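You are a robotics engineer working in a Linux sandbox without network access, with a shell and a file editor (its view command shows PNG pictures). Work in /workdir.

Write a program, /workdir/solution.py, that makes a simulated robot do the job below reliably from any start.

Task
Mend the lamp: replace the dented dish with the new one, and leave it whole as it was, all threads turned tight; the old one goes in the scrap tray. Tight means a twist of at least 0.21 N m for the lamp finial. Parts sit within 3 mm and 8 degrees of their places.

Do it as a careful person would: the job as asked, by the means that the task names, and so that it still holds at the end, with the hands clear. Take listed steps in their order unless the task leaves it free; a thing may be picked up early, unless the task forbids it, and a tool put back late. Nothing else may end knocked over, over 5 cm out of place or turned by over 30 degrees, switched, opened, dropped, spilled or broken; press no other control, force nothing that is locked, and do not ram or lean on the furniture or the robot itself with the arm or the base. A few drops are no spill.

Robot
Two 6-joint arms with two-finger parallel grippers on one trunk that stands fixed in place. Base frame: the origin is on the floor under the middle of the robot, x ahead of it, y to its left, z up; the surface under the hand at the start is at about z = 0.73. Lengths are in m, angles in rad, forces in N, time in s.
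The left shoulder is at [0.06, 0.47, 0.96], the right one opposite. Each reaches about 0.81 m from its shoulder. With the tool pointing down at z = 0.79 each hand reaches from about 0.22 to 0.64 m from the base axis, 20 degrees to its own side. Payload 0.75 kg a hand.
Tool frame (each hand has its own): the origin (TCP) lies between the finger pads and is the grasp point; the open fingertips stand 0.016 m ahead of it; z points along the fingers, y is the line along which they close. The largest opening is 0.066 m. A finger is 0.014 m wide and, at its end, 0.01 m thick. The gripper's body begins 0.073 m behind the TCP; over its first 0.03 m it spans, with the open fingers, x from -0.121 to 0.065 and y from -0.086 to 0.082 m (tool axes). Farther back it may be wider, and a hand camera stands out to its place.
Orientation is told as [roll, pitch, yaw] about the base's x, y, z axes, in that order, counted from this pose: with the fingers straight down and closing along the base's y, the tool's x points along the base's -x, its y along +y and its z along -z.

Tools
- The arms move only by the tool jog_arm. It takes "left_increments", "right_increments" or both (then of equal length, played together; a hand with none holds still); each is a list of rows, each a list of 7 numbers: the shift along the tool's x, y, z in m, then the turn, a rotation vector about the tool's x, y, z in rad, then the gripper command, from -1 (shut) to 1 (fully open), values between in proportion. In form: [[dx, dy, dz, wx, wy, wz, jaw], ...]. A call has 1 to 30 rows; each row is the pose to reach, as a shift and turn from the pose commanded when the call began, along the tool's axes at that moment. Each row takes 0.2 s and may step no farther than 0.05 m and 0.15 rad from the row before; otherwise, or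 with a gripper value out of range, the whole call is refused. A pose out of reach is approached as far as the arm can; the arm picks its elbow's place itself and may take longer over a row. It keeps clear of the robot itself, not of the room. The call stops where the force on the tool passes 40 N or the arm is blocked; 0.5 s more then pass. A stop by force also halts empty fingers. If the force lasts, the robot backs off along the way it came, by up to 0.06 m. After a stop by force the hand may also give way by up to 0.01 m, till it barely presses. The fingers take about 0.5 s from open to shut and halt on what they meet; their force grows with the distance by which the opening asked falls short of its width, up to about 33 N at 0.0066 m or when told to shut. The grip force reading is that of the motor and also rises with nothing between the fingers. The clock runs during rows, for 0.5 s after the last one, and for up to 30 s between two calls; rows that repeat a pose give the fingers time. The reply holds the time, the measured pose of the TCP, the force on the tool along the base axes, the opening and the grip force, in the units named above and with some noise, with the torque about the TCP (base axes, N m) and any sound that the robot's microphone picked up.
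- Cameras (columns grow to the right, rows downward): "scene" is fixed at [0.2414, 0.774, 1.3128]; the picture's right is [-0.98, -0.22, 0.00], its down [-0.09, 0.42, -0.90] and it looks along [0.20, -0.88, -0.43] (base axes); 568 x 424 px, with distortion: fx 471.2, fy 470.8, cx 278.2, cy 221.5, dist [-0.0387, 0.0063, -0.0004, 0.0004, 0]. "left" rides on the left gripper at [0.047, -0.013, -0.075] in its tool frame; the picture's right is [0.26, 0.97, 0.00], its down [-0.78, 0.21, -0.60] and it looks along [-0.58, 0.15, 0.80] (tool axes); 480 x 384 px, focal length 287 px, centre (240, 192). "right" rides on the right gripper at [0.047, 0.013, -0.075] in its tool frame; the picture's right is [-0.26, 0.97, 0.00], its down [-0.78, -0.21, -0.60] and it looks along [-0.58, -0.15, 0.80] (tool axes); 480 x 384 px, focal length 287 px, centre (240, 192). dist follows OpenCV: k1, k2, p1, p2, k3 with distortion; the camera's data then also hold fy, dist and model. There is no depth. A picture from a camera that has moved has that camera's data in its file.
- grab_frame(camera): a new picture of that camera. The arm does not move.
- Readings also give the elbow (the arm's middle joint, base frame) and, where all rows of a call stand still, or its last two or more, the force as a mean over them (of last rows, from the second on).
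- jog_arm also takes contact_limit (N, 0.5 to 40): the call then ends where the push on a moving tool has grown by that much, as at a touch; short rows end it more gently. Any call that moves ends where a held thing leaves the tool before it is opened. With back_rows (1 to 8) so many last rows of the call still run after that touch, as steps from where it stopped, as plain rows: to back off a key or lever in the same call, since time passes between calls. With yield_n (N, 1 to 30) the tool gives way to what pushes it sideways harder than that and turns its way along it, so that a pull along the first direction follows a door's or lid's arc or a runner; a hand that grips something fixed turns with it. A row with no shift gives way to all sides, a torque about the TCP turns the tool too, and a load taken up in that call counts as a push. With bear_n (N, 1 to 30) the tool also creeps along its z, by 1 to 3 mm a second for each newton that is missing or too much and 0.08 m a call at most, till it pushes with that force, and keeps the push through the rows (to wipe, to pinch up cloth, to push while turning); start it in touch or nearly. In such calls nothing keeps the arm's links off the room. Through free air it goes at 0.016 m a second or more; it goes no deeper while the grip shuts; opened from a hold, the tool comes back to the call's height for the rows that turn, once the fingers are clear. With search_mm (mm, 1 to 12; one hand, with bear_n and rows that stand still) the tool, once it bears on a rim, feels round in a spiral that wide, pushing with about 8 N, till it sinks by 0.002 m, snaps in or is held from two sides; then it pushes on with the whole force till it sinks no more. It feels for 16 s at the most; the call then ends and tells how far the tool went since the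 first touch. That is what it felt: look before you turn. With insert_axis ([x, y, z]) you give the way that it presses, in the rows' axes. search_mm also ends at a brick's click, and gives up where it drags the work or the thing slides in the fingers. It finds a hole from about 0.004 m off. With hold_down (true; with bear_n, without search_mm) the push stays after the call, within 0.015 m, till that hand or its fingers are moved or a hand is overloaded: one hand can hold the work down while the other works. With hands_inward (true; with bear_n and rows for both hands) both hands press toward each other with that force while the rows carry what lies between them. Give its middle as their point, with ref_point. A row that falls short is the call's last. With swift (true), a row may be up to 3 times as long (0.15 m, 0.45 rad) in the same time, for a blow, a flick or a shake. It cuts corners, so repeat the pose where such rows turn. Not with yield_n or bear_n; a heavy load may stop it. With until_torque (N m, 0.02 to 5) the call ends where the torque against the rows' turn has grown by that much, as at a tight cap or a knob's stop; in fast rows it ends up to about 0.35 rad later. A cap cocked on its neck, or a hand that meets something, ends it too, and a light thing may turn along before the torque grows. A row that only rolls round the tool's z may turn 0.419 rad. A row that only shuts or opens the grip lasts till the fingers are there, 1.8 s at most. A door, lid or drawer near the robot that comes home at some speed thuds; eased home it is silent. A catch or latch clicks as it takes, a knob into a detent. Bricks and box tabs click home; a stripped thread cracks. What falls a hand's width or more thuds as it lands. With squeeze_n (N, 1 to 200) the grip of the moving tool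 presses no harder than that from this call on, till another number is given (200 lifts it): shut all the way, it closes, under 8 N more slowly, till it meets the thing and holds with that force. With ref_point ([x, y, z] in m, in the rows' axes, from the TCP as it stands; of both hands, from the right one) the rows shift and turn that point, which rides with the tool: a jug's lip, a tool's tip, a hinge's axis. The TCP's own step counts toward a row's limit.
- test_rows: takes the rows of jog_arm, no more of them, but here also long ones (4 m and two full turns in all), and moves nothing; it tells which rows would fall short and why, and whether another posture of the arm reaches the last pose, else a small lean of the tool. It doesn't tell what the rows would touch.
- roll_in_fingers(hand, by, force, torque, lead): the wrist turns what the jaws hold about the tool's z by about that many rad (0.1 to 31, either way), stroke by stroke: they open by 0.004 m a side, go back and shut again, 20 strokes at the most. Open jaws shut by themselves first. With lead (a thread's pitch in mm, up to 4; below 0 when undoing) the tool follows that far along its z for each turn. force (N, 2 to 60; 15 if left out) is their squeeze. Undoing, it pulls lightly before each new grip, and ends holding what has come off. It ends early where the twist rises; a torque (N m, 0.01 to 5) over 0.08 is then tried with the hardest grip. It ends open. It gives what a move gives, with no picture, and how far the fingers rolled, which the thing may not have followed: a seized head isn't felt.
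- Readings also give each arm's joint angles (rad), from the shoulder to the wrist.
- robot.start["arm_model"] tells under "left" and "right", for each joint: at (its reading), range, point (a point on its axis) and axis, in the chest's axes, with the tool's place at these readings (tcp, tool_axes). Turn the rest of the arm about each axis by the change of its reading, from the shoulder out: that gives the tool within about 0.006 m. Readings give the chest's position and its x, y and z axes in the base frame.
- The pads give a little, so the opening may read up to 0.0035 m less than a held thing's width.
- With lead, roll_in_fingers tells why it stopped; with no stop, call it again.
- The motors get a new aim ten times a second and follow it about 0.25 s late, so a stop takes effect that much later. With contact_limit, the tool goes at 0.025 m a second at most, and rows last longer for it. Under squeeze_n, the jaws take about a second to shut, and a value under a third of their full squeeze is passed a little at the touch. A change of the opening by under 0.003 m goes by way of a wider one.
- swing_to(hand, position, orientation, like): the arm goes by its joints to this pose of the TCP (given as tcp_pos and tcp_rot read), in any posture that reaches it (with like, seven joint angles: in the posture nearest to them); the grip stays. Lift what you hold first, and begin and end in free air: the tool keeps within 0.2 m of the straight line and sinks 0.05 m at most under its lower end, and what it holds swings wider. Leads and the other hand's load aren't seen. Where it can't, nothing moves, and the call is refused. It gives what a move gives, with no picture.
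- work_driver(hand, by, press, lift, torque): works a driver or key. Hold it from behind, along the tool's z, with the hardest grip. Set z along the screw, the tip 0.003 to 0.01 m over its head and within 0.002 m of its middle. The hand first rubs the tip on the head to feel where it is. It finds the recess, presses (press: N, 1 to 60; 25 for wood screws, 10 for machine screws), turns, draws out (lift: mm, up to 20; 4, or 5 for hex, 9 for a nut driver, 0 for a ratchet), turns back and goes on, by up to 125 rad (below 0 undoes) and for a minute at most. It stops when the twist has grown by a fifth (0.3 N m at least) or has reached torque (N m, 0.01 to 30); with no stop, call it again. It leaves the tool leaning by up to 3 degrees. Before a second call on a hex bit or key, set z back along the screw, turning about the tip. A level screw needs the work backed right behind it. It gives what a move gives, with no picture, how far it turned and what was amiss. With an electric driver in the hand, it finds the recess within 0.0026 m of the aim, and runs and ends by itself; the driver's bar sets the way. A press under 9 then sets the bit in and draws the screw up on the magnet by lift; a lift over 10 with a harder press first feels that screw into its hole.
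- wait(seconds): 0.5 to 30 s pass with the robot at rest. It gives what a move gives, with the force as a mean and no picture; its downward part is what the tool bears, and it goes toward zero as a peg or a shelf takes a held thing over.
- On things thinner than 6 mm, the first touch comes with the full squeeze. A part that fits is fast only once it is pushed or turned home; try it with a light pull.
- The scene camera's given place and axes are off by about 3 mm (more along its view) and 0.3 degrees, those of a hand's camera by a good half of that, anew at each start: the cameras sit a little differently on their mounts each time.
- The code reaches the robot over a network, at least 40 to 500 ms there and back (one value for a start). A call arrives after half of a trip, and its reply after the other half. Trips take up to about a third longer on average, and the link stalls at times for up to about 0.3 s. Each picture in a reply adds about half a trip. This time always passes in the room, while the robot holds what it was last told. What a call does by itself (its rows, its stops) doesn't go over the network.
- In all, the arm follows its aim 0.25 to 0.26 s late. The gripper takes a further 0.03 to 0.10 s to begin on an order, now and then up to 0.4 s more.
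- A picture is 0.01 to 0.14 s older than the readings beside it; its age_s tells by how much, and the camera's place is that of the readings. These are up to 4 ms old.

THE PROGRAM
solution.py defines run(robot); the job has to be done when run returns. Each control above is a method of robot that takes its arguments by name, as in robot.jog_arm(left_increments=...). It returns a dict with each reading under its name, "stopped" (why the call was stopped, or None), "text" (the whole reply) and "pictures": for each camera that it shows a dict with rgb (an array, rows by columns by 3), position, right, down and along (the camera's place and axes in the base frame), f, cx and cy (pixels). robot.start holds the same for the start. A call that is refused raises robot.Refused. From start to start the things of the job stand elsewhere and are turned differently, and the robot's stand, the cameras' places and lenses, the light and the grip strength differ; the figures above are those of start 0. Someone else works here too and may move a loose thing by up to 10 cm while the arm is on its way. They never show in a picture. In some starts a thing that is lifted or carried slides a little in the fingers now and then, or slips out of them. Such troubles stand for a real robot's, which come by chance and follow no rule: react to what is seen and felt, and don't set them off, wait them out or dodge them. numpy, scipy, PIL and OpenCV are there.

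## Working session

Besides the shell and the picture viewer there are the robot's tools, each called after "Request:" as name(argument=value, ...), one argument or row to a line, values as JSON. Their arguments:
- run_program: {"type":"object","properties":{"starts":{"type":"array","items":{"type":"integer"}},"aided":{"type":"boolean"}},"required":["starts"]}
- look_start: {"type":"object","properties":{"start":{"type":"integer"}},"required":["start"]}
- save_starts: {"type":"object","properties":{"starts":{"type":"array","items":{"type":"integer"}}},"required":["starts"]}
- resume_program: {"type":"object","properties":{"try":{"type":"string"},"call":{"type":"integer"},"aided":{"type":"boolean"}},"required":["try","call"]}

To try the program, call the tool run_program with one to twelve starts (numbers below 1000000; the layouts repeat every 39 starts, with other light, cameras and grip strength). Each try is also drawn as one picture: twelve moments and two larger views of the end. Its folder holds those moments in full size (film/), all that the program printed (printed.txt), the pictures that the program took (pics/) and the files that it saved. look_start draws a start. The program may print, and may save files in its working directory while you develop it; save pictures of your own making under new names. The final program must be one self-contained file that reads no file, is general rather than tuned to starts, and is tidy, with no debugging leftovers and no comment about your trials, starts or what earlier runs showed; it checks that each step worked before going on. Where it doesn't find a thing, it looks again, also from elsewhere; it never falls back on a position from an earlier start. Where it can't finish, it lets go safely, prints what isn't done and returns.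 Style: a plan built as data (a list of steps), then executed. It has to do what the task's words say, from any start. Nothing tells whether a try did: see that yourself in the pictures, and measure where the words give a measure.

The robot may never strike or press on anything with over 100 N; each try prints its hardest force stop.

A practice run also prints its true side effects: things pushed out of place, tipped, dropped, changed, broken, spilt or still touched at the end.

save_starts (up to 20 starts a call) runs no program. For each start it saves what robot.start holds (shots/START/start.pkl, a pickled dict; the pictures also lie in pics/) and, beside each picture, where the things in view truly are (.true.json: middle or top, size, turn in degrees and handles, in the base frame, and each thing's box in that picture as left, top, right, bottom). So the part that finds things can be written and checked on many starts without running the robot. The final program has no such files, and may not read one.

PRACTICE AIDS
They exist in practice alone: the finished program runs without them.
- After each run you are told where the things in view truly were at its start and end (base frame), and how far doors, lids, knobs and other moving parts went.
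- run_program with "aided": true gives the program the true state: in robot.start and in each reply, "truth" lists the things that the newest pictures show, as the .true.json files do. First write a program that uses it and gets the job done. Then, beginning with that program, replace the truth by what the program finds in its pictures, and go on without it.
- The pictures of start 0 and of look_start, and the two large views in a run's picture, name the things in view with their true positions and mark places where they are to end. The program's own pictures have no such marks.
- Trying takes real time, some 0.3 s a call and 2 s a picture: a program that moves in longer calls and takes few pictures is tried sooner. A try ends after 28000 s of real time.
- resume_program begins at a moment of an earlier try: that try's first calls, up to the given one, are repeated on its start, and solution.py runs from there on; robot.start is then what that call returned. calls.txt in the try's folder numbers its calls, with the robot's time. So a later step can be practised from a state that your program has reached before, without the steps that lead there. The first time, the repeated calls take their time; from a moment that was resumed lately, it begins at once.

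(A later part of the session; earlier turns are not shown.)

```bash
cd /workdir; cat dev/src/f_handle.py
```

```text
# ---------------------------------------------------------------- taking and placing a part

LEANS = np.arange(0, 0.95, 0.1)
LOW_LEANS = (-0.52, 0.85)           # how far the hand can lean back and forward just over the board
RIGHTS_ITSELF = 0.55                # a part let go with up to this tilt rocks upright
LIGHT, CARRY, FIRM = 10, 20, 60     # squeeze, N
EMPTY = 0.01                        # fingers that have shut this far hold nothing
# How far a part may be from where it was gripped (shift and turn, in tool axes), if it is held fast or has slid.
HELD, SLID = [0.0015, 0.0007, 0.0015, 0.015, 0.02, 0.02], [0.005, 0.0007, 0.005, 0.015, 0.18, 0.06]


def by_ends(base, hand):
    """Whether the fingers close along the axis of a part that is at base."""
    return abs(base.z @ hand.R[:, 1]) > 0.7


def grip_of(part, base, hand):
    kind = PARTS[part]
    if by_ends(base, hand):
        return Grip(kind.height / 2, 0.009, kind.height, min(kind.height + 0.018, OPEN))
    return kind.fallen_grip if fallen(base) and not ('dish' in part and base.z[2] > 0) else kind.grip


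def grip_pose(part, base, heading, lean):
    """The hand's pose when it holds a part that is at base, with the fingertips clear of what it lies on."""
    hand, slant = hand_pose([0, 0, 0], heading, lean), abs(np.sin(lean))
    level, ahead, _, _ = grip_of(part, base, hand)
    hand += base((level + 0.005 * slant * (not fallen(base))) * UP)
    if fallen(base):
        room = hand.p[2] - lowest(part, base) - 0.0015 - 0.007 * slant
        ahead = max(ahead, 0.016 - room / np.cos(lean))
    return hand + -ahead * hand.z


def beyond_leans(lean):
    return lean - np.clip(lean, *LOW_LEANS)


class Handler(Bench):
    """An end of a part's way is given as (thing that it lies on or in, the part's pose there)."""

    def headroom(self, part, thing):
        """How far a part has to rise to be clear of its place."""
        return ROD_TIP + 0.008 - self.level(part) if thing == 'lamp' else 0.03

    def stand_off(self, arm, part, thing, grip):
        """The pose behind a grip from which the hand looks, and to which it draws back."""
        height = PARTS[part].height
        top = max(height, ROD_TIP - self.level(part)) if thing == 'lamp' else height + 0.04 * (thing == 'tray')
        return arm.within_reach(grip + (PARTS[part].grip.level + PARTS[part].grip.ahead - top - 0.045) * grip.z)

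    def grip_costs(self, arm, part, end, lean, headings=HEADINGS):
        thing, base = end
        solids, grips = self.solids(thing), [grip_pose(part, base, heading, lean) for heading in headings]
        opening = grip_of(part, base, grips[0]).opening
        costs = sum(arm.strain([grip + rise * UP for grip in grips], solids, 0.015, opening)
                    for rise in (0, self.headroom(part, thing)))
        for k in np.flatnonzero(np.isfinite(costs)):
            costs[k] += 0.3 * arm.strain([self.stand_off(arm, part, thing, grips[k])], solids)[0]
        return costs

    def way_costs(self, arm, part, ends, leans):
        """A part keeps its lean in the fingers, so the arm and lean have to suit all ends of its way."""
        return [2 * lean + sum(self.grip_costs(arm, part, end, lean).min() for end in ends) for lean in leans]

    def best_way(self, part, ends, arms, leans=LEANS):
        costs = np.ravel([self.way_costs(arm, part, ends, leans) for arm in arms])
        return cheapest([(arm, lean) for arm in arms for lean in leans], costs, f'carry the {part}')

    def carrier(self, part, end, arms, leans):
        """The arm that takes the part to this end. If none can, the part is first put within reach."""
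        try:
            arm = self.best_way(part, [self.home(part), end], arms, leans)[0]
        except Trouble:
            arm = self.best_way(part, [end], arms, leans)[0]
            giver = self.call(self.best_way(part, [self.home(part)], self.arms)[0])
            self.take(giver, part)
            self.park(giver, arm, lambda bases: min(self.way_costs(arm, part, [(part, bases[0]), end], leans)))
        return self.call(arm)

    def visit(self, arm, thing, viewpoint):
        """Goes to look at a thing, until it is where the viewpoint was chosen for."""
        arm.recall(thing)
        for _ in range(5):
            before = self.at[thing].p
            self.travel(arm, viewpoint())
            if not self.look(arm, thing):
                self.find(arm, thing)
            elif norm(self.at[thing].p - before) < 0.012:
                return
        raise Trouble(f'the {thing} could not be made out')

    def centre(self, arm, part, heading, lean):
        """With the open fingers round a part, looks once more and sets them exactly."""
        thing, before = self.home(part)
        if not self.look_again(arm, thing) or norm(self.home(part)[1].p - before.p) > 0.012:
            raise Trouble(f'the {part} is not between the fingers')
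        arm.settle(grip_pose(part, self.home(part)[1], heading, lean),
                   (0.0005, 0.001, 0.002) if thing == 'lamp' and part == 'finial' else (0.001, 0.001, 0.0015))

    def reach_for(self, arm, part, choose):
        """Brings the open fingers round a part; choose() gives the heading and lean for its present place."""
        thing, way = self.home(part)[0], []

        def viewpoint():
            way[:] = choose()
            return self.stand_off(arm, part, thing, grip_pose(part, self.home(part)[1], *way))

        self.visit(arm, thing, viewpoint)
        base = self.home(part)[1]
        if grip_of(part, base, arm.tool).opening < OPEN:
            arm.open(grip_of(part, base, arm.tool).opening)
        arm.move(grip_pose(part, base, *way))
        self.centre(arm, part, *way)

    def grasp(self, arm, part, squeeze):
        base = self.home(part)[1]
        arm.shut(squeeze)
        return arm.read('width') > EMPTY if fallen(base) else arm.holds(PARTS[part].grip)

    def pull_up(self, arm, rise):
        """Raises the hand. Tells whether it rose, which it does not while its load is fast to something."""
        height = arm.tool.p[2]
        arm.move(arm.tool + rise * UP, pace=0.3)
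        return arm.tool.p[2] > height + 0.008

    def lift(self, arm, part):
        """Raises the gripped part clear of its place, and makes sure that it came along."""
        thing, base = self.home(part)
        held, across = arm.tool.inv @ base, np.array([1, 0, 1])
        spot = held(grip_of(part, base, arm.tool).level * UP)
        squared = unit(held.z * (1 - across if by_ends(base, arm.tool) else across))
        arm.load, arm.load_pose = part, held.turned(turn_onto(held.z, squared), spot) + spot * (across - 1)
        if thing == 'lamp':
            self.yaws.setdefault(self.stack.pop(), base.yaw)
        else:
            del self.at[part]
        if not self.pull_up(arm, self.headroom(part, thing) + 0.012):
            arm.load = None
            raise Trouble(f'the {part} does not come free')
        self.check_hold(arm)

    def pick(self, arm, part, choose):
        self.reach_for(arm, part, choose)
        if not self.grasp(arm, part, CARRY):
            raise Trouble(f'the fingers did not shut on the {part}')
        self.lift(arm, part)

    def take(self, arm, part, ends=(), leans=LEANS, turn=None):
        """Picks a part up with a lean that suits these ends too; a dish at this turn from a spout."""
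        def choose():
            if fallen(self.home(part)[1]) and part != 'dented dish':
                raise Trouble(f'the {part} does not stand upright')
            lean = self.best_way(part, [self.home(part), *ends], [arm], leans)[1]
            headings = HEADINGS if turn is None else self.at[part].yaw + turn + SPOUTS * np.arange(5)
            costs = self.grip_costs(arm, part, self.home(part), lean, headings)
            return cheapest(headings, costs, f'take the {part}'), lean

        self.pick(arm, part, choose)

    def check_hold(self, arm):
        """Finds how the part sits in the fingers. Returns the picture, with the hand and the part covered."""
        part = arm.load
        if arm.read('width') < EMPTY:
            raise Trouble(f'the {part} slipped out of the fingers')
        picture = arm.picture(covered=False)
        if 'dish' in part:
            picture.cover_fingers(arm.read('width'))
        axes = np.kron(np.eye(2), arm.tool.R)
        same, slid = (picture.search(model_of(part), [arm.tool @ arm.load_pose], axes @ np.diag(spread) ** 2 @ axes.T)
                      for spread in (HELD, SLID))
        fit = slid if slid.score > same.score + 0.06 else same
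        if fit.score > 0.3:
            arm.load_pose = arm.tool.inv @ fit.pose
        elif part not in self.astray:
            raise Trouble(f'the {part} cannot be made out in the fingers')
        arm.cover_hand(picture)
        return picture

    def holding(self, arm, base):
        """The hand's pose that has the held part at base."""
        return base @ arm.load_pose.inv

    def bases_at(self, arm, place):
        """The poses, one for each yaw, in which the held part can be let go at a place: as near to upright as
        the hand can lean, or else lying."""
        held = arm.load_pose
        lean = np.arctan2(-held.z[0], -held.z[2])
        tilt = beyond_leans(lean)
        if abs(tilt) > RIGHTS_ITSELF:
            tilt = np.sign(lean) * PARTS[arm.load].tilts[0]
            tilt += beyond_leans(lean - tilt)
        base = resting(arm.load, FINGERS_DOWN @ held.R if by_ends(held, Pose()) else rot(tilt * held.R[1]))
        return [upright(place, yaw) @ base for yaw in HEADINGS[::2]]

    def put_costs(self, arm, bases, ignore=None):
        solids = self.solids(ignore)
        return sum(arm.strain([self.holding(arm, base + rise * UP) for base in bases], solids) for rise in (0, 0.08))

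    def height_over(self, arm, base):
        return lowest(arm.load, arm.tool @ arm.load_pose) - lowest(arm.load, base)

    def let_go(self, arm, thing):
        """Opens the fingers and draws them back from the part."""
        part, arm.load = arm.load, None
        arm.open(PARTS[part].grip.opening)
        arm.move(self.stand_off(arm, part, thing, arm.tool))
        if PARTS[part].grip.opening < OPEN:
            arm.open()

    def lower(self, arm, base):
        """Lowers the held part until it rests, which has to be at about the height of base."""
        for _ in range(2):
            arm.press_down(3, max(self.height_over(arm, base), 0) + 0.014)
            if self.height_over(arm, base) < 0.004:
                break
        if abs(self.height_over(arm, base)) > (0.03 if arm.load in self.astray else 0.01):
            raise Trouble(f'the {arm.load} ends {self.height_over(arm, base):.3f} m above its place')

    def set_down(self, arm, base):
        """Puts the held part on what is below it, at about base."""
        part = arm.load
        arm.settle(self.holding(arm, base + 0.014 * UP), 0.003)
        self.lower(arm, base)
        self.at[part] = Pose(arm.tool(arm.load_pose.p), base.R)
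        self.let_go(arm, part)
        if not (self.inspect(arm, part) if part in self.astray else self.look_again(arm, part)):
            self.at.pop(part, None)
            raise Trouble(f'the {part} is not where it was put')

    def room(self, part):
        """For each cell of the board, how much of it would stay free round the part."""
        return cv2.distanceTransform(self.board * (1 - self.taken), cv2.DIST_L2, 5) * CELL - PATCH[part][0]

    def free_places(self, part, arms):
        """Places on the board for a part, within reach of these arms, the best first."""
        def short_of(space, least, ample):
            return np.where(space < least, np.inf, 25 * np.maximum(ample - space, 0))

        costs = short_of(self.room(part), 0.015, 0.05) + 2 * norm((GRID - self.at['lamp'].p)[..., :2])
        for name, pose in self.at.items():
            away = np.linalg.norm((GRID - pose.p)[..., :2], 6 if name == 'tray' else 2, -1)
            ample = 0.06 if name == 'tray' else 0.1 if name == 'lamp' else 0.08
            costs += short_of(away - PATCH[name][0] - PATCH[part][0], 0.025, ample)
        if 'dish' not in part:
            for _, hand_over in islice(self.free_places('new dish', self.arms), 1):
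                costs += 30 * np.maximum(0.15 - norm((GRID - hand_over)[..., :2]), 0)
        for arm in arms:
            costs += short_of(0.68 - norm((GRID - arm.shoulder)[..., :2]), 0, 0.12)
        while np.isfinite(costs.min()):
            cost, place = costs.min(), GRID.reshape(-1, 3)[costs.argmin()]
            costs[norm(GRID - place) < 0.025] = np.inf
            yield cost, place + self.at['lamp'].p[2] * UP

    def park(self, arm, taker=None, onward=lambda bases: 0):
        """Puts the held part on a free place of the board. onward tells what the poses there cost its next taker."""
        part = arm.load
        for _ in range(5):
            choices, costs = [], []
            for cost, place in self.free_places(part, {arm, taker or arm}):
                if cost > min(costs, default=np.inf):
                    break
                bases = self.bases_at(arm, place)
                choices += [(place, base) for base in bases]
                costs += list(cost + self.put_costs(arm, bases) + onward(bases))
            place, base = cheapest(choices, costs, f'put the {part} down', np.inf)
            self.travel(arm, self.holding(arm, base + 0.08 * UP))
            bare, other = self.board_view(self.check_hold(arm))
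            away = norm((GRID - place)[..., :2])
            self.taken = np.where(away < 0.12, np.maximum(self.taken, other) * (1 - bare), self.taken)
            if self.room(part).flat[away.argmin()] >= 0.015:
                return self.set_down(arm, base)
        raise Trouble(f'there is no room for the {part}')

    def turnovers(self, arm, part, base, leans=np.linspace(*LOW_LEANS, 9), skews=(0.0, -0.3, 0.3)):
        """The headings and leans for taking a part that lies any way, and their costs. These count the tilt with
        which it would be put down again: little enough to right itself, or else no more than lying."""
        if on_end(base):
            along, skew = HEADINGS, 0.0
        else:
            along, skew = bearing(base.z) + np.tile([0, np.pi], len(skews)), np.repeat(skews, 2)
        tilts = np.arctan2(norm(base.z[:2]) * np.cos(along - bearing(base.z)), base.z[2])
        ways, costs = [], []
        for lean in leans:
            left = np.abs(beyond_leans(wrap(tilts + lean)))
            price = np.where(left < RIGHTS_ITSELF, 30 * (left - 0.35).clip(0), 40 + 30 * (left - 1.75).clip(0))
            ways += [(heading, lean) for heading in along + skew]
            costs += list(price + 10 * abs(skew) + self.grip_costs(arm, part, (part, base), lean, along + skew))
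        return ways, costs

    def any_grips(self, arm, part):
        """The same for a loose part where it is now; one that lies may also be taken by its ends."""
        base = self.at[part]
        ways, costs = self.turnovers(arm, part, base)
        if abs(base.z[2]) < 0.6:
            skew = np.repeat([0.0, -0.3, 0.3], 2)
            headings = bearing(base.z) + np.tile([-TURN / 4, TURN / 4], 3) + skew
            for lean in np.linspace(*LOW_LEANS, 9):
                ways += [(heading, lean) for heading in headings]
                costs += list(50 + 10 * abs(skew) + self.grip_costs(arm, part, (part, base), lean, headings))
        return ways, costs

    def retake_cost(self, part, base, leans=LEANS):
        """What it will cost to take a part for the lamp, if it is stood up where it is."""
        end = part, upright(np.r_[middle(part, base)[:2], lowest(part, base)])
        return np.min([self.built_up_to(part).way_costs(arm, part, [end], leans) for arm in self.arms])

    def shift(self, part):
        """Moves a loose part to a free place. A fallen one is taken with the hand leaning one way, and put down
        with the hand leaning the other way. If it is upside down or has to be taken by its ends, it ends lying."""
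        def onward(bases):
            if bases[0].z[2] > np.cos(RIGHTS_ITSELF + 0.01):
                return self.retake_cost(part, bases[0], LEANS[::3])
            return np.min([[min(self.turnovers(taker, part, base, LOW_LEANS, [0.0])[1]) - 5 for base in bases]
                           for taker in self.arms], 0)

        arm = self.call(cheapest(self.arms, self.shift_costs(part), f'get at the {part}', np.inf))
        self.pick(arm, part, lambda: cheapest(*self.any_grips(arm, part), f'get at the {part}', np.inf))
        self.park(arm, onward=onward)

    def shift_costs(self, part):
        return [min(self.any_grips(arm, part)[1]) for arm in self.arms]

    def rod_view(self, arm, pose):
        """The pose, shifted level so that the camera sees the rod between the picture's edge and the fingers."""
        to_rod = self.at['lamp'].p + (ROD_TIP - 0.06) * UP - pose(arm.mount.p)
        sight, ahead = pose.R @ [-0.16, 0, 1], np.cross(pose.R[:, 1], UP)
        return arm.within_reach(pose + ahead * ((to_rod - sight * to_rod[2] / sight[2]) @ ahead))

    def over_rod(self, arm, gap, yaw):
        return self.holding(arm, upright(self.at['lamp'].p + (ROD_TIP + gap) * UP, yaw))

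    def off_tip(self, arm):
        """Where the held part's bottom is, from the rod's tip."""
        return arm.tool(arm.load_pose.p) - self.at['lamp'].p - ROD_TIP * UP

    def sight_rod(self, arm):
        """Finds the held part and the lamp in one picture. A dish hides the lamp."""
        picture = self.check_hold(arm)
        if 'dish' not in arm.load and not self.look_again(arm, 'lamp', picture):
            raise Trouble('the lamp is not under the hand')

    def onto_rod(self, arm, yaws):
        """Brings the held part over the rod's tip, with the first of these yaws that suits the arm, and gets
        the rod into its bore. The hand first stands a little aside, where its camera sees the rod."""
        part = arm.load
        arm.recall('lamp')
        costs = arm.strain([self.over_rod(arm, 0.004, yaw) for yaw in yaws], self.solids('lamp'))
        yaw = cheapest(yaws, costs + 0.2 * np.arange(len(yaws)), f'bring the {part} over the rod')
        for _ in range(3):
            above = self.over_rod(arm, 0.028, yaw)
            self.travel(arm, arm.within_reach(above) if 'dish' in part else self.rod_view(arm, above))
            self.sight_rod(arm)
            arm.move(self.over_rod(arm, 0.014, yaw))
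            arm.settle(self.over_rod(arm, 0.005, yaw), (0.001, 0.001, 0.002))
            arm.press_down(3, 0.01)
            if self.off_tip(arm)[2] > -0.005:
                arm.press_down(3, 0.008, search_mm=5)
            if self.off_tip(arm)[2] < -0.005:
                return yaw
            arm.move(arm.tool + 0.02 * UP)
        raise Trouble(f'the {part} does not go onto the rod')

    def onto_thread(self, arm, yaw):
        """Sets the held finial on the rod's tip, where it sinks in only if it is well centred.
        The hand looks while it bears on the tip, and tries again beside each miss."""
        arm.recall('lamp')
        self.travel(arm, self.rod_view(arm, self.over_rod(arm, 0.028, yaw)))
        self.sight_rod(arm)
        goal = self.over_rod(arm, 0.004, yaw)
        for _ in range(8):
            arm.move(goal + 0.008 * UP)
            arm.settle(goal, (0.0007, 0.0007, 0.002))
            arm.press_down(3, 0.022)
            self.sight_rod(arm)
            miss = self.off_tip(arm)
            if norm(miss[:2]) + max(miss[2], -0.0005) < 0.0012:
                return
            goal += miss * [-1, -1, 0] + max(miss[2] - 0.002, 0) * -UP
            arm.move(arm.tool + 0.01 * UP)
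        raise Trouble('the finial does not take on its thread')

    def check_top(self, arm, part):
        """Sets the stack by whether a new picture shows the lamp with this part on top or without it.
        Tells whether the lamp could be made out."""
        picture, before, fits = arm.picture(), self.stack, []
        below = [name for name in self.stack if name != part]
        for self.stack in (below, below + [part]):
            fits.append(self.fit(picture, 'lamp', self.at['lamp'], [0.006, 0.006, 0.004], 0.025, 'dish' in part))
        seated = bool(fits[1].merit > fits[0].merit)
        self.stack = below + [part] * seated if fits[seated].score > FAIR else before
        if fits[seated].score > SURE:
            self.accept(arm, picture, 'lamp', fits[seated])
        return fits[seated].score > FAIR

    def free_hand(self, arm):
        """Takes the hand out of where a step broke off: straight up with a part, backward without."""
        if arm.load and arm.read('width') > EMPTY:
            rise = BOARD + ROD_TIP + 0.03 - lowest(arm.load, arm.tool @ arm.load_pose)
            if rise < 0.02 or self.pull_up(arm, min(rise, 0.12)):
                return
        arm.load = None
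        arm.open(min(OPEN, arm.read('width') + 0.026))
        if arm.tool.p[2] < BOARD + 0.29:
            arm.move(arm.tool + -0.075 * arm.tool.z)
        arm.open()

    def review_top(self, part):
        """Goes to see whether this part is on top of the lamp. Returns the arm that looked."""
        arm = self.call(self.nearest(self.at['lamp'].p))
        arm.recall('lamp')
        for _ in range(3):
            seat = self.seat(part)
            lean = self.best_way(part, [('lamp', seat)], [arm])[1]
            heading = cheapest(HEADINGS, self.grip_costs(arm, part, ('lamp', seat), lean), 'look at the lamp')
            self.travel(arm, self.stand_off(arm, part, 'lamp', grip_pose(part, seat, heading, lean)))
            if self.check_top(arm, part):
                return arm
            self.find(arm, 'lamp')
        raise Trouble('the lamp cannot be made out')

    def find_in_dish(self, part):
        """Searches the bowl of the dish on top of the lamp for a part. Tells whether it lies there."""
        dish = self.stack[-1]
        if 'dish' not in dish:
            return False
        picture, floor = self.review_top(dish).picture(), self.seat(dish) + 0.01 * UP
        guesses = [floor + rot(angle * UP) @ [0.03, 0, 0] for angle in HEADINGS[::5]]
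        fits = [self.fit(picture, part, guess, [0.007, 0.007, 0.003], 0.012, any_way=True) for guess in guesses]
        fits = [fit for fit in fits if fit.score > SURE and norm((middle(part, fit.pose) - floor.p)[:2]) > 0.022]
        if fits:
            self.at[part] = best_of(fits).pose
        return bool(fits)

    def missing(self):
        return [part for part in PARTS if part not in self.stack and part not in self.at]

    def empty_hands(self):
        for arm in self.arms:
            self.free_hand(arm)
        for arm in self.arms:
            if arm.load:
                self.astray.add(arm.load)
                self.park(arm)

    def in_tray(self, part):
        return part in self.at and all(np.abs(self.at['tray'].inv(middle(part, self.at[part]))) < [0.025, 0.025, 0.04])
```

```bash
cd /workdir; cat dev/src/c_vision.py; cat dev/src/b_shapes.py
```

```text
# ---------------------------------------------------------------- finding a shape in a picture

# score: the share of its visible edge points that a fit found; count: how many are visible;
# on_red: the share of its silhouette that stands out from the board; all_round: the share of its
# silhouette that was found, as a mean over six sides; merit: for ranking fits.
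Fit = namedtuple('Fit', 'pose score count on_red all_round merit', defaults=(0.0, 0, 0.0, 0.0, 0.0))


def best_of(fits):
    return max(fits, key=lambda fit: fit.merit)


def sample(image, uv, mode=cv2.INTER_LINEAR):
    grid = np.clip(uv, -9, 9999).astype(np.float32).reshape(len(uv), -1, 2)
    return cv2.remap(image, grid, None, mode).reshape(uv.shape[:-1] + image.shape[2:])


def doubled(normals):
    """Directions as (cos, sin) of twice their angle, so that opposite ones are alike."""
    return np.stack([normals[:, 0] ** 2 - normals[:, 1] ** 2, 2 * normals[:, 0] * normals[:, 1]], 1)


def uncertainty(pose, pivot, shift, lean=0.002, spin=0.002, aim=0.0):
    """Covariance of a pose's (shift, turn): its own, and that of the camera's aim about the pivot."""
    own = np.diag(np.r_[np.broadcast_to(shift, 3), lean, lean, spin] ** 2)
    lever = np.r_[np.cross(np.eye(3), pose.p - pivot).T, np.eye(3)]
    return own + lever @ lever.T * aim ** 2


class Picture:
    """A hand camera's picture, as maps of its edges and of the board's red."""

    def __init__(self, shot, tool, mount):
        self.rgb, self.tool, self.camera = shot['rgb'], tool, tool @ mount
        self.f, self.centre = shot['f'], np.array([shot['cx'], shot['cy']]) - 0.5
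        smooth = cv2.GaussianBlur(self.rgb.astype(np.float32), (0, 0), 0.8)
        gx, gy = (cv2.Sobel(smooth, -1, *order) / 8 for order in ((1, 0), (0, 1)))
        xx, yy, xy = (gx * gx).sum(2), (gy * gy).sum(2), (gx * gy).sum(2)
        self.tensor = np.dstack([xx - yy, 2 * xy, xx + yy])
        self.field = self.tensor[..., :2] / (self.tensor[..., 2:] + 60)
        self.red = np.clip((np.log(smooth + 8) @ np.float32([1, -2, 1]) - 0.15) / 0.35, 0, 1)
        self.colour = np.log(cv2.blur(smooth, (3, 3)) + 23)
        self.free = np.zeros(xx.shape, np.uint8)
        self.free[3:-3, 3:-3] = 1

    def project(self, points):
        local = (points - self.camera.p) @ self.camera.R
        return local[..., :2] / np.maximum(local[..., 2:], 0.005) * self.f + self.centre

    def shows(self, uv):
        return sample(self.free, uv, cv2.INTER_NEAREST) > 0

    def cover(self, uv):
        """Leaves the region around these picture points out of all later fits."""
        hull = cv2.convexHull(np.round(uv).astype(np.int32))
        cv2.fillPoly(self.free, [hull], 0)
        cv2.polylines(self.free, [hull], True, 0, 7)

    def cover_fingers(self, width):
        for corners in Fingers.corners(width):
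            a, b, c, d = self.project(self.tool(corners))
            self.cover(np.array([b + 900 * unit(a - b), b, c, c + 900 * unit(d - c)]))

    def cover_thing(self, model, pose):
        points = pose(np.vstack([shape.cloud + level * UP for shape, level in model]))
        if ((points - self.camera.p) @ self.camera.z).min() > 0.01:
            self.cover(self.project(points))

    def outline(self, model, pose, spacing=3.0):
        """The model's visible edges in its own frame: rows of point, direction, normal, shape number."""
        eye = pose.inv(self.camera.p)
        rows = []
        for number, (shape, level) in enumerate(model):
            step = spacing * norm(eye - (level + 0.02) * UP) / self.f
            points, along, outward = shape.edges(eye - level * UP, step)
            rows.append(np.c_[points + level * UP, along, outward, np.full(len(points), number)])
        edges = np.vstack(rows)
        rays = edges[:, None, :3] + unit(eye - edges[:, None, :3]) * np.linspace(0.04, 0.42, 45)[:, None] ** 2
        for shape, level in model:
            seen = ~shape.hides(edges[:, :3] - level * UP, rays - level * UP)
            edges, rays = edges[seen], rays[seen]
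        return edges

    def lines(self, edges, pose):
        """The edge points in space, in the picture, and their outward normals in the picture."""
        points = pose(edges[:, :3])
        uv = self.project(points)
        along, outward = (self.project(points + 1e-4 * edges[:, k:k + 3] @ pose.R.T) - uv for k in (3, 6))
        normals = unit(along)[:, ::-1] * [1, -1]
        return points, uv, normals * np.where((outward * normals).sum(1) < 0, -1, 1)[:, None]

    def match(self, edges, pose, reach):
        """For each edge point: how a step of the pose moves it, how far along its normal the picture has
        that edge, how surely, how much redder it is outside, and whether the point is in view."""
        points, uv, normals = self.lines(edges, pose)
        offsets = np.arange(-reach - 1, reach + 1.1, 0.5)
        across = uv[:, None] + offsets[:, None] * normals[:, None]
        tensor = sample(self.tensor, across)
        strength = np.sqrt(np.maximum(2 * (tensor[..., :2] * doubled(normals)[:, None]).sum(2) - tensor[..., 2], 0))
        outside, inside = (sample(self.red, across + side * normals[:, None]) for side in (2.5, -2.5))
        redder = (outside - inside) * edges[:, 6:9].any(1)[:, None]
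        merit = ((1 + 0.8 * redder) * strength / (strength + 12) * np.exp(-0.5 * (offsets / reach) ** 2))[:, 1:-1]
        merit *= (strength[:, 1:-1] >= strength[:, :-2]) & (strength[:, 1:-1] > strength[:, 2:])
        each, best = np.arange(len(uv)), merit.argmax(1) + 1
        before, peak, after = (strength[each, best + k] for k in (-1, 0, 1))
        offset = offsets[best] + np.clip((before - after) / np.minimum(before - 2 * peak + after, -1e-6), -1, 1) / 4
        sure = (merit.max(1) > 0) * peak ** 2 / (peak ** 2 + 40) * np.minimum(1 + 0.8 * redder[each, best], 1)
        slope = np.c_[normals * self.f, -(normals * (uv - self.centre)).sum(1)] @ self.camera.R.T
        slope /= np.maximum((points - self.camera.p) @ self.camera.z, 0.005)[:, None]
        return np.c_[slope, np.cross(points - pose.p, slope)], offset, sure, redder[each, best], self.shows(uv)

    def refine(self, model, pose, prior, spread, rounds=((8, 6), (4, 3, 2), (2, 2))):
        """Robust Gauss-Newton fit of the pose; spread is its covariance around the prior."""
        stiffness = np.linalg.inv(spread)
        for reaches in rounds:
            edges = self.outline(model, pose)
            if len(edges) < 8:
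                return Fit(pose)
            for reach in reaches:
                jacobian, offset, sure, redder, shown = self.match(edges, pose, reach)
                drift = np.r_[pose.p - prior.p, rotvec(pose.R @ prior.R.T)]
                step = np.zeros(6)
                for _ in range(4):
                    weight = 0.25 * shown * sure / ((reach / 3) ** 2 + (offset - jacobian @ step) ** 2)
                    step = np.linalg.solve(jacobian.T * weight @ jacobian + stiffness,
                                           jacobian.T @ (weight * offset) - stiffness @ drift)
                pose = Pose(pose.p + step[:3], rot(step[3:]) @ pose.R)
        good = shown * sure * np.exp(-0.5 * ((offset - jacobian @ step) / 0.9) ** 2)
        count, silhouette = int(shown.sum()), shown & edges[:, 6:9].any(1)
        sides = np.round(bearing(self.lines(edges, pose)[2]) * 6 / TURN).astype(int) % 6
        all_round = np.mean(np.bincount(sides, good * silhouette, 6) / np.bincount(sides, silhouette, 6).clip(2))
        return Fit(pose, good.sum() / max(count, 1), count, good @ redder / max(silhouette.sum(), 1), all_round,
                   good @ (1 + 0.8 * redder) - 0.25 * count)

    def search(self, model, priors, spread, tries=4000, keep=4):
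        """Tries many poses around the priors on blurred edge maps, then refines the best few."""
        fields = [cv2.GaussianBlur(self.field * self.free[..., None], (0, 0), blur) for blur in (5, 3.5, 2.5)]
        random, root = np.random.default_rng(0), np.linalg.cholesky(spread)
        hopefuls = []
        for prior in priors:
            edges = self.outline(model, prior, 6.0)
            if len(edges) < 8:
                continue
            edges = edges[::len(edges) // 160 + 1]
            points, _, normals = self.lines(edges, prior)
            best = np.zeros((1, 6))
            for field, count, width in zip(fields, (tries, tries // 3, tries // 4), (1, 0.25, 0.1)):
                steps = best[np.arange(count) % len(best)] + width * random.normal(size=(count, 6)) @ root.T
                steps = np.r_[best, steps]
                uv = self.project((points - prior.p) @ rot(-steps[:, 3:]) + prior.p + steps[:, None, :3])
                score = (sample(field, uv) * doubled(normals)).sum(2).mean(1)
                order = np.argsort(-score)[:40]
                best = steps[order]
            tried = []
            for k in order:
                if all(norm(uv[k] - uv[other]).mean() > 6 for other in tried):
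                    tried.append(k)
                    hopefuls.append((score[k], Pose(prior.p + steps[k, :3], rot(steps[k, 3:]) @ prior.R), prior))
        hopefuls.sort(key=lambda h: -h[0])
        fits = [self.refine(model, pose, prior, spread) for _, pose, prior in hopefuls[:keep]]
        return best_of(fits + [self.refine(model, priors[0], priors[0], spread, ((4, 3), (2, 2)))])

# ---------------------------------------------------------------- shapes of the things
# edges(eye, step) gives points on the lines that an eye sees, their directions, and the outward
# normal where a line is part of the silhouette. hides(points, rays) tells which points lie behind
# the shape, from samples along their lines of sight. cloud holds points on its surface.

class Lathe:
    """A turned body, from its outline (radius, height), bottom first."""

    def __init__(self, outline, bore=0.0):
        self.outline = np.reshape(outline, (-1, 2)) * MM
        self.bore = bore * MM
        (_, bottom), (_, top) = self.outline[[0, -1]]
        heights = np.r_[self.outline[:, 1], np.arange(bottom, top, 0.012)]
        radii = np.interp(heights, *self.outline.T[::-1])
        self.cloud = np.array([[r * np.cos(a), r * np.sin(a), z]
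                               for r, z in zip(radii, heights) for a in np.arange(16) * TURN / 16])

    def edges(self, eye, step):
        line = np.vstack([[self.bore, self.outline[0, 1]], self.outline, [self.bore, self.outline[-1, 1]]])
        sides = np.diff(line, axis=0)
        normals = unit(sides[:, ::-1] * [1, -1])
        away = norm(eye[:2]) + 1e-9
        rows = [np.zeros((0, 9))]
        for start, side, n in zip(line, sides, normals):
            lever = n[0] * start[0] - n[1] * (eye[2] - start[1])
            if abs(lever) < abs(n[0]) * away:
                count = max(1, round(norm(side) / step))
                grazing = np.arccos(lever / (n[0] * away))
                rows += [[*(start + side * (k + 0.5) / count), angle, *unit(side), 0, *n, 1]
                         for k in range(count) for angle in (-grazing, grazing)]
        corners = list(zip(line[1:-1], normals[:-1], normals[1:]))
        if self.bore:
            inward = np.array([-1, 0])
            corners += [(line[0], inward, normals[0]), (line[-1], normals[-1], inward)]
        for (r, z), below, above in corners:
            if below[0] * above[1] > below[1] * above[0]:
                count = TURN * r / step * (3 if r == self.bore else 1)      # a bore is small but telling
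                angles = np.linspace(-np.pi, np.pi, max(8, int(count)), endpoint=False)
                one, two = (n[0] * (away * np.cos(angles) - r) + n[1] * (eye[2] - z) > 0 for n in (below, above))
                ring = np.tile([r, z, 0, 0, 0, 1, *unit(below + above), 0], (len(angles), 1))
                ring[:, 2], ring[:, 8] = angles, (one != two) & (r > self.bore)
                rows.append(ring[(one != two) | (one & two & (below @ above < 0.6))])
        r, z, angle, along_r, along_z, around, normal_r, normal_z, outer = np.vstack(rows).T[..., None]
        out = np.hstack([np.cos(angle + bearing(eye)), np.sin(angle + bearing(eye)), 0 * angle])
        return (out * r + UP * z, out * along_r + UP * along_z + np.cross(UP, out) * around,
                (out * normal_r + UP * normal_z) * outer)

    def hides(self, points, rays):
        radius = np.interp(rays[..., 2], *self.outline.T[::-1], left=0, right=0)
        return (np.hypot(rays[..., 0], rays[..., 1]) < radius - 0.4 * MM).any(1)


class Bowl:
    """The five-spouted bowl of a dish, from its rim (angle from a spout, radius), its height,
    and its dents (angle, depth, half width)."""

    def __init__(self, rim, height, dents=()):
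        self.table = np.reshape(rim, (-1, 2)) * [np.pi / 180, MM]
        self.dents = np.reshape(dents, (-1, 3)) * [np.pi / 180, MM, np.pi / 180]
        self.height = height * MM
        self.cloud = self.rim(np.arange(30) * TURN / 30)

    def rim(self, angle):
        middle, depth, width = self.dents.T
        dent = np.exp(-0.5 * (wrap(angle[:, None] - middle) / width) ** 2) @ depth
        r = np.interp(np.abs(wrap(angle, SPOUTS)), *self.table.T) - dent
        return np.stack([r * np.cos(angle), r * np.sin(angle), self.height - 0.47 * dent], -1)

    def edges(self, eye, step):
        angle = np.linspace(0, TURN, int(0.25 / step), endpoint=False)
        outer, along = self.rim(angle), unit(self.rim(angle + 0.02) - self.rim(angle - 0.02))
        inner = outer * [0.928, 0.928, 1.02]
        return np.r_[outer, inner], np.r_[along, along], np.r_[np.cross(along, UP), 0 * along]

    def hides(self, points, rays):
        def depth(q):
            share = norm(q[..., :2]) / np.interp(np.abs(wrap(bearing(q), SPOUTS)), *self.table.T)
            floor = self.height * np.maximum((share - 0.45) / 0.55, 0.16)
            return np.minimum(q[..., 2] - floor, self.height - q[..., 2])

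        held_in = (depth(points) > -MM) & (points[:, 2] > 7 * MM) & (rays[:, -1, 2] > points[:, 2] + 0.04)
        return (depth(rays) > 0.3 * MM).any(1) & ~held_in


class Tray:
    """A square tray, from its half widths at the bottom and the rim, and its height."""

    def __init__(self, bottom, rim, height):
        self.rings = ((bottom * MM, 0.0), (rim * MM, height * MM))
        self.cloud = self.edges(UP, 0.015)[0]

    def edges(self, eye, step):
        rows = []
        for out in np.array([[1, 0, 0], [0, 1, 0], [-1, 0, 0], [0, -1, 0]]):
            along, facing = np.cross(UP, out), eye @ out > self.rings[1][0] + 0.1 * eye[2]
            for half, z in self.rings[0 if facing else 1:]:
                rows += [(out * half + along * s + UP * z, along, out * (not (facing and z)))
                         for s in np.arange(0.012 - half, half - 0.012, step)]
        return np.transpose(rows, (1, 0, 2))

    def hides(self, points, rays):
        return np.zeros(len(points), bool)


class Fingers:
    """The straight edges of the two open fingers, in the tool frame."""

    OUTLINE = np.array([[25, 27.8, -55], [9, 0.5, 15.5], [-0.4, -0.2, 14], [-27.3, 7.5, -55]]) * MM
    hides = Tray.hides

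    @classmethod
    def corners(cls, width):
        return [(cls.OUTLINE + [0, width / 2, 0]) * [1, side, 1] for side in (-1, 1)]

    def edges(self, eye, step):
        rows = [(a + (b - a) * share, unit(b - a), np.zeros(3))
                for finger in self.corners(OPEN) for a, b in zip(finger, finger[1:])
                for share in np.linspace(0, 1, int(norm(b - a) / step) + 3)[1:-1]]
        return np.transpose(rows, (1, 0, 2))


OPEN = 0.066          # largest opening of the fingers
SPOUTS = TURN / 5     # angle between two spouts of a dish
BOARD = 0.745         # rough height of the work board
ROD_TIP = 0.203       # above the bottom of the foot
PITCH = 0.001         # of the finial's thread

HUB = Lathe([21.3, 0, 21, 3.5, 11.3, 3.6, 11.2, 14, 12.1, 15, 12.3, 34, 13.1, 35.5, 13.7, 40], 3.5)
RIM = [0, 59, 2.5, 58.2, 5, 56.2, 8, 53.1, 12, 49.5, 18, 47.7, 36, 47.6]
SHAPES = {
    'foot': [Lathe([58, 0, 59, 3.6, 56, 7.4, 50.3, 13.8, 43.7, 20, 35, 26, 22, 31, 15, 34, 12, 37, 15.5, 40, 14, 44]),
             Lathe([3, 44, 3, ROD_TIP / MM])],
    'long stem': [Lathe([14, 0, 15.5, 1.6, 15.6, 4.8, 13.5, 6.5, 9.5, 8, 13.2, 11.8, 14.5, 16, 14.5, 20.6, 13, 24.6,
                         9.5, 29, 13, 33.4, 14.5, 37.4, 14.5, 42, 13.2, 46.2, 9.5, 50, 13.5, 51.5, 15.6, 53.2,
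                         15.5, 56.4, 14, 58], 3.5)],
    'dented dish': [HUB, Bowl(RIM, 21.8, [178.5, 5.5, 10.4, 252, 4.6, 8.3, 323.6, 7.9, 13.8])],
    'new dish': [HUB, Bowl(RIM, 21.8)],
    'short stem': [Lathe([14.4, 0, 15.7, 1.4, 15.7, 5.2, 13.5, 6.5, 9.5, 8, 12.5, 10, 13.6, 13, 12.3, 16, 9.4, 18,
                          12.3, 20, 13.6, 23, 12.5, 26, 9.5, 28, 13.5, 29.5, 15.7, 30.8, 15.7, 34.6, 14.4, 36], 3.5)],
    'collar': [Lathe([14.4, 0, 17.7, 2.3, 20.1, 4.8, 21.5, 8.5, 21.6, 18], 3.5)],
    'finial': [Lathe([14.7, 0, 14.6, 14.2, 7.6, 16.3, 11.3, 19.3, 13, 23, 12.8, 26.9, 10.6, 30.9, 5.5, 34, 8, 35.8,
                      4, 38.1, 4.5, 41.1, 3.1, 47, 0.4, 52])],
    'tray': [Tray(73, 75, 24)],
}

# The pads, 'ahead' of the TCP, take a part at the height 'level', where it is 'width' wide;
# they come to it with the given opening.
Grip = namedtuple('Grip', 'level ahead width opening')
# seat: height of the part's bottom in the lamp; tilts: those at which it rests after a fall;
# grip and fallen_grip: how it is taken when it stands, and when it does not.
Part = namedtuple('Part', 'seat height tilts grip fallen_grip', defaults=[None] * 3)
DISH = Part(0.102, 0.040, [np.pi], Grip(0.037, 0.0, 0.0265, 0.052), Grip(0.001, 0.012, 0.042, 0.056))
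PARTS = {
    'foot': Part(0.0, 0.044),
    'long stem': Part(0.044, 0.058),
    'dented dish': DISH,
    'new dish': DISH,
    'short stem': Part(0.142, 0.036, [np.pi / 2],
                       Grip(0.032, -0.006, 0.0296, OPEN), Grip(0.018, 0.009, 0.0285, 0.049)),
    'collar': Part(0.178, 0.018, [np.pi / 2, np.pi],
                   Grip(0.014, 0.007, 0.0425, OPEN), Grip(0.009, 0.009, 0.0425, 0.061)),
    'finial': Part(0.196, 0.052, [1.745],
                   Grip(0.010, 0.010, 0.0283, OPEN), Grip(0.011, 0.010, 0.0283, 0.047)),
}


def model_of(name):
    """A model is a tuple of (shape, height of its bottom)."""
    return tuple((shape, 0.0) for shape in SHAPES[name])


@lru_cache
def cloud_of(model):
    points = np.vstack([shape.cloud + level * UP for shape, level in model])
    return points[np.unique(np.round(points / 0.012), axis=0, return_index=True)[1]]


def fallen(pose):
    return pose.z[2] < 0.97


def on_end(pose):
    return abs(pose.z[2]) >= 0.97


def middle(part, pose):
    return pose(PARTS[part].height / 2 * UP)


def lowest(part, pose):
    return min(pose(shape.cloud)[:, 2].min() for shape in SHAPES[part])


def resting(part, R):
    """The pose of a part with these axes that lies on the origin of a level plane."""
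    pose = Pose(R=R)
    return pose + -np.r_[middle(part, pose)[:2], lowest(part, pose)]


def fallen_poses(part, place, tilt):
    """All the ways in which a part may lie at a place with this tilt."""
    count = 12 if tilt < 3 else 15 if 'dish' in part else 1
    return [upright(place, k * TURN / count) @ resting(part, rot([0, tilt, 0])) for k in range(count)]
```

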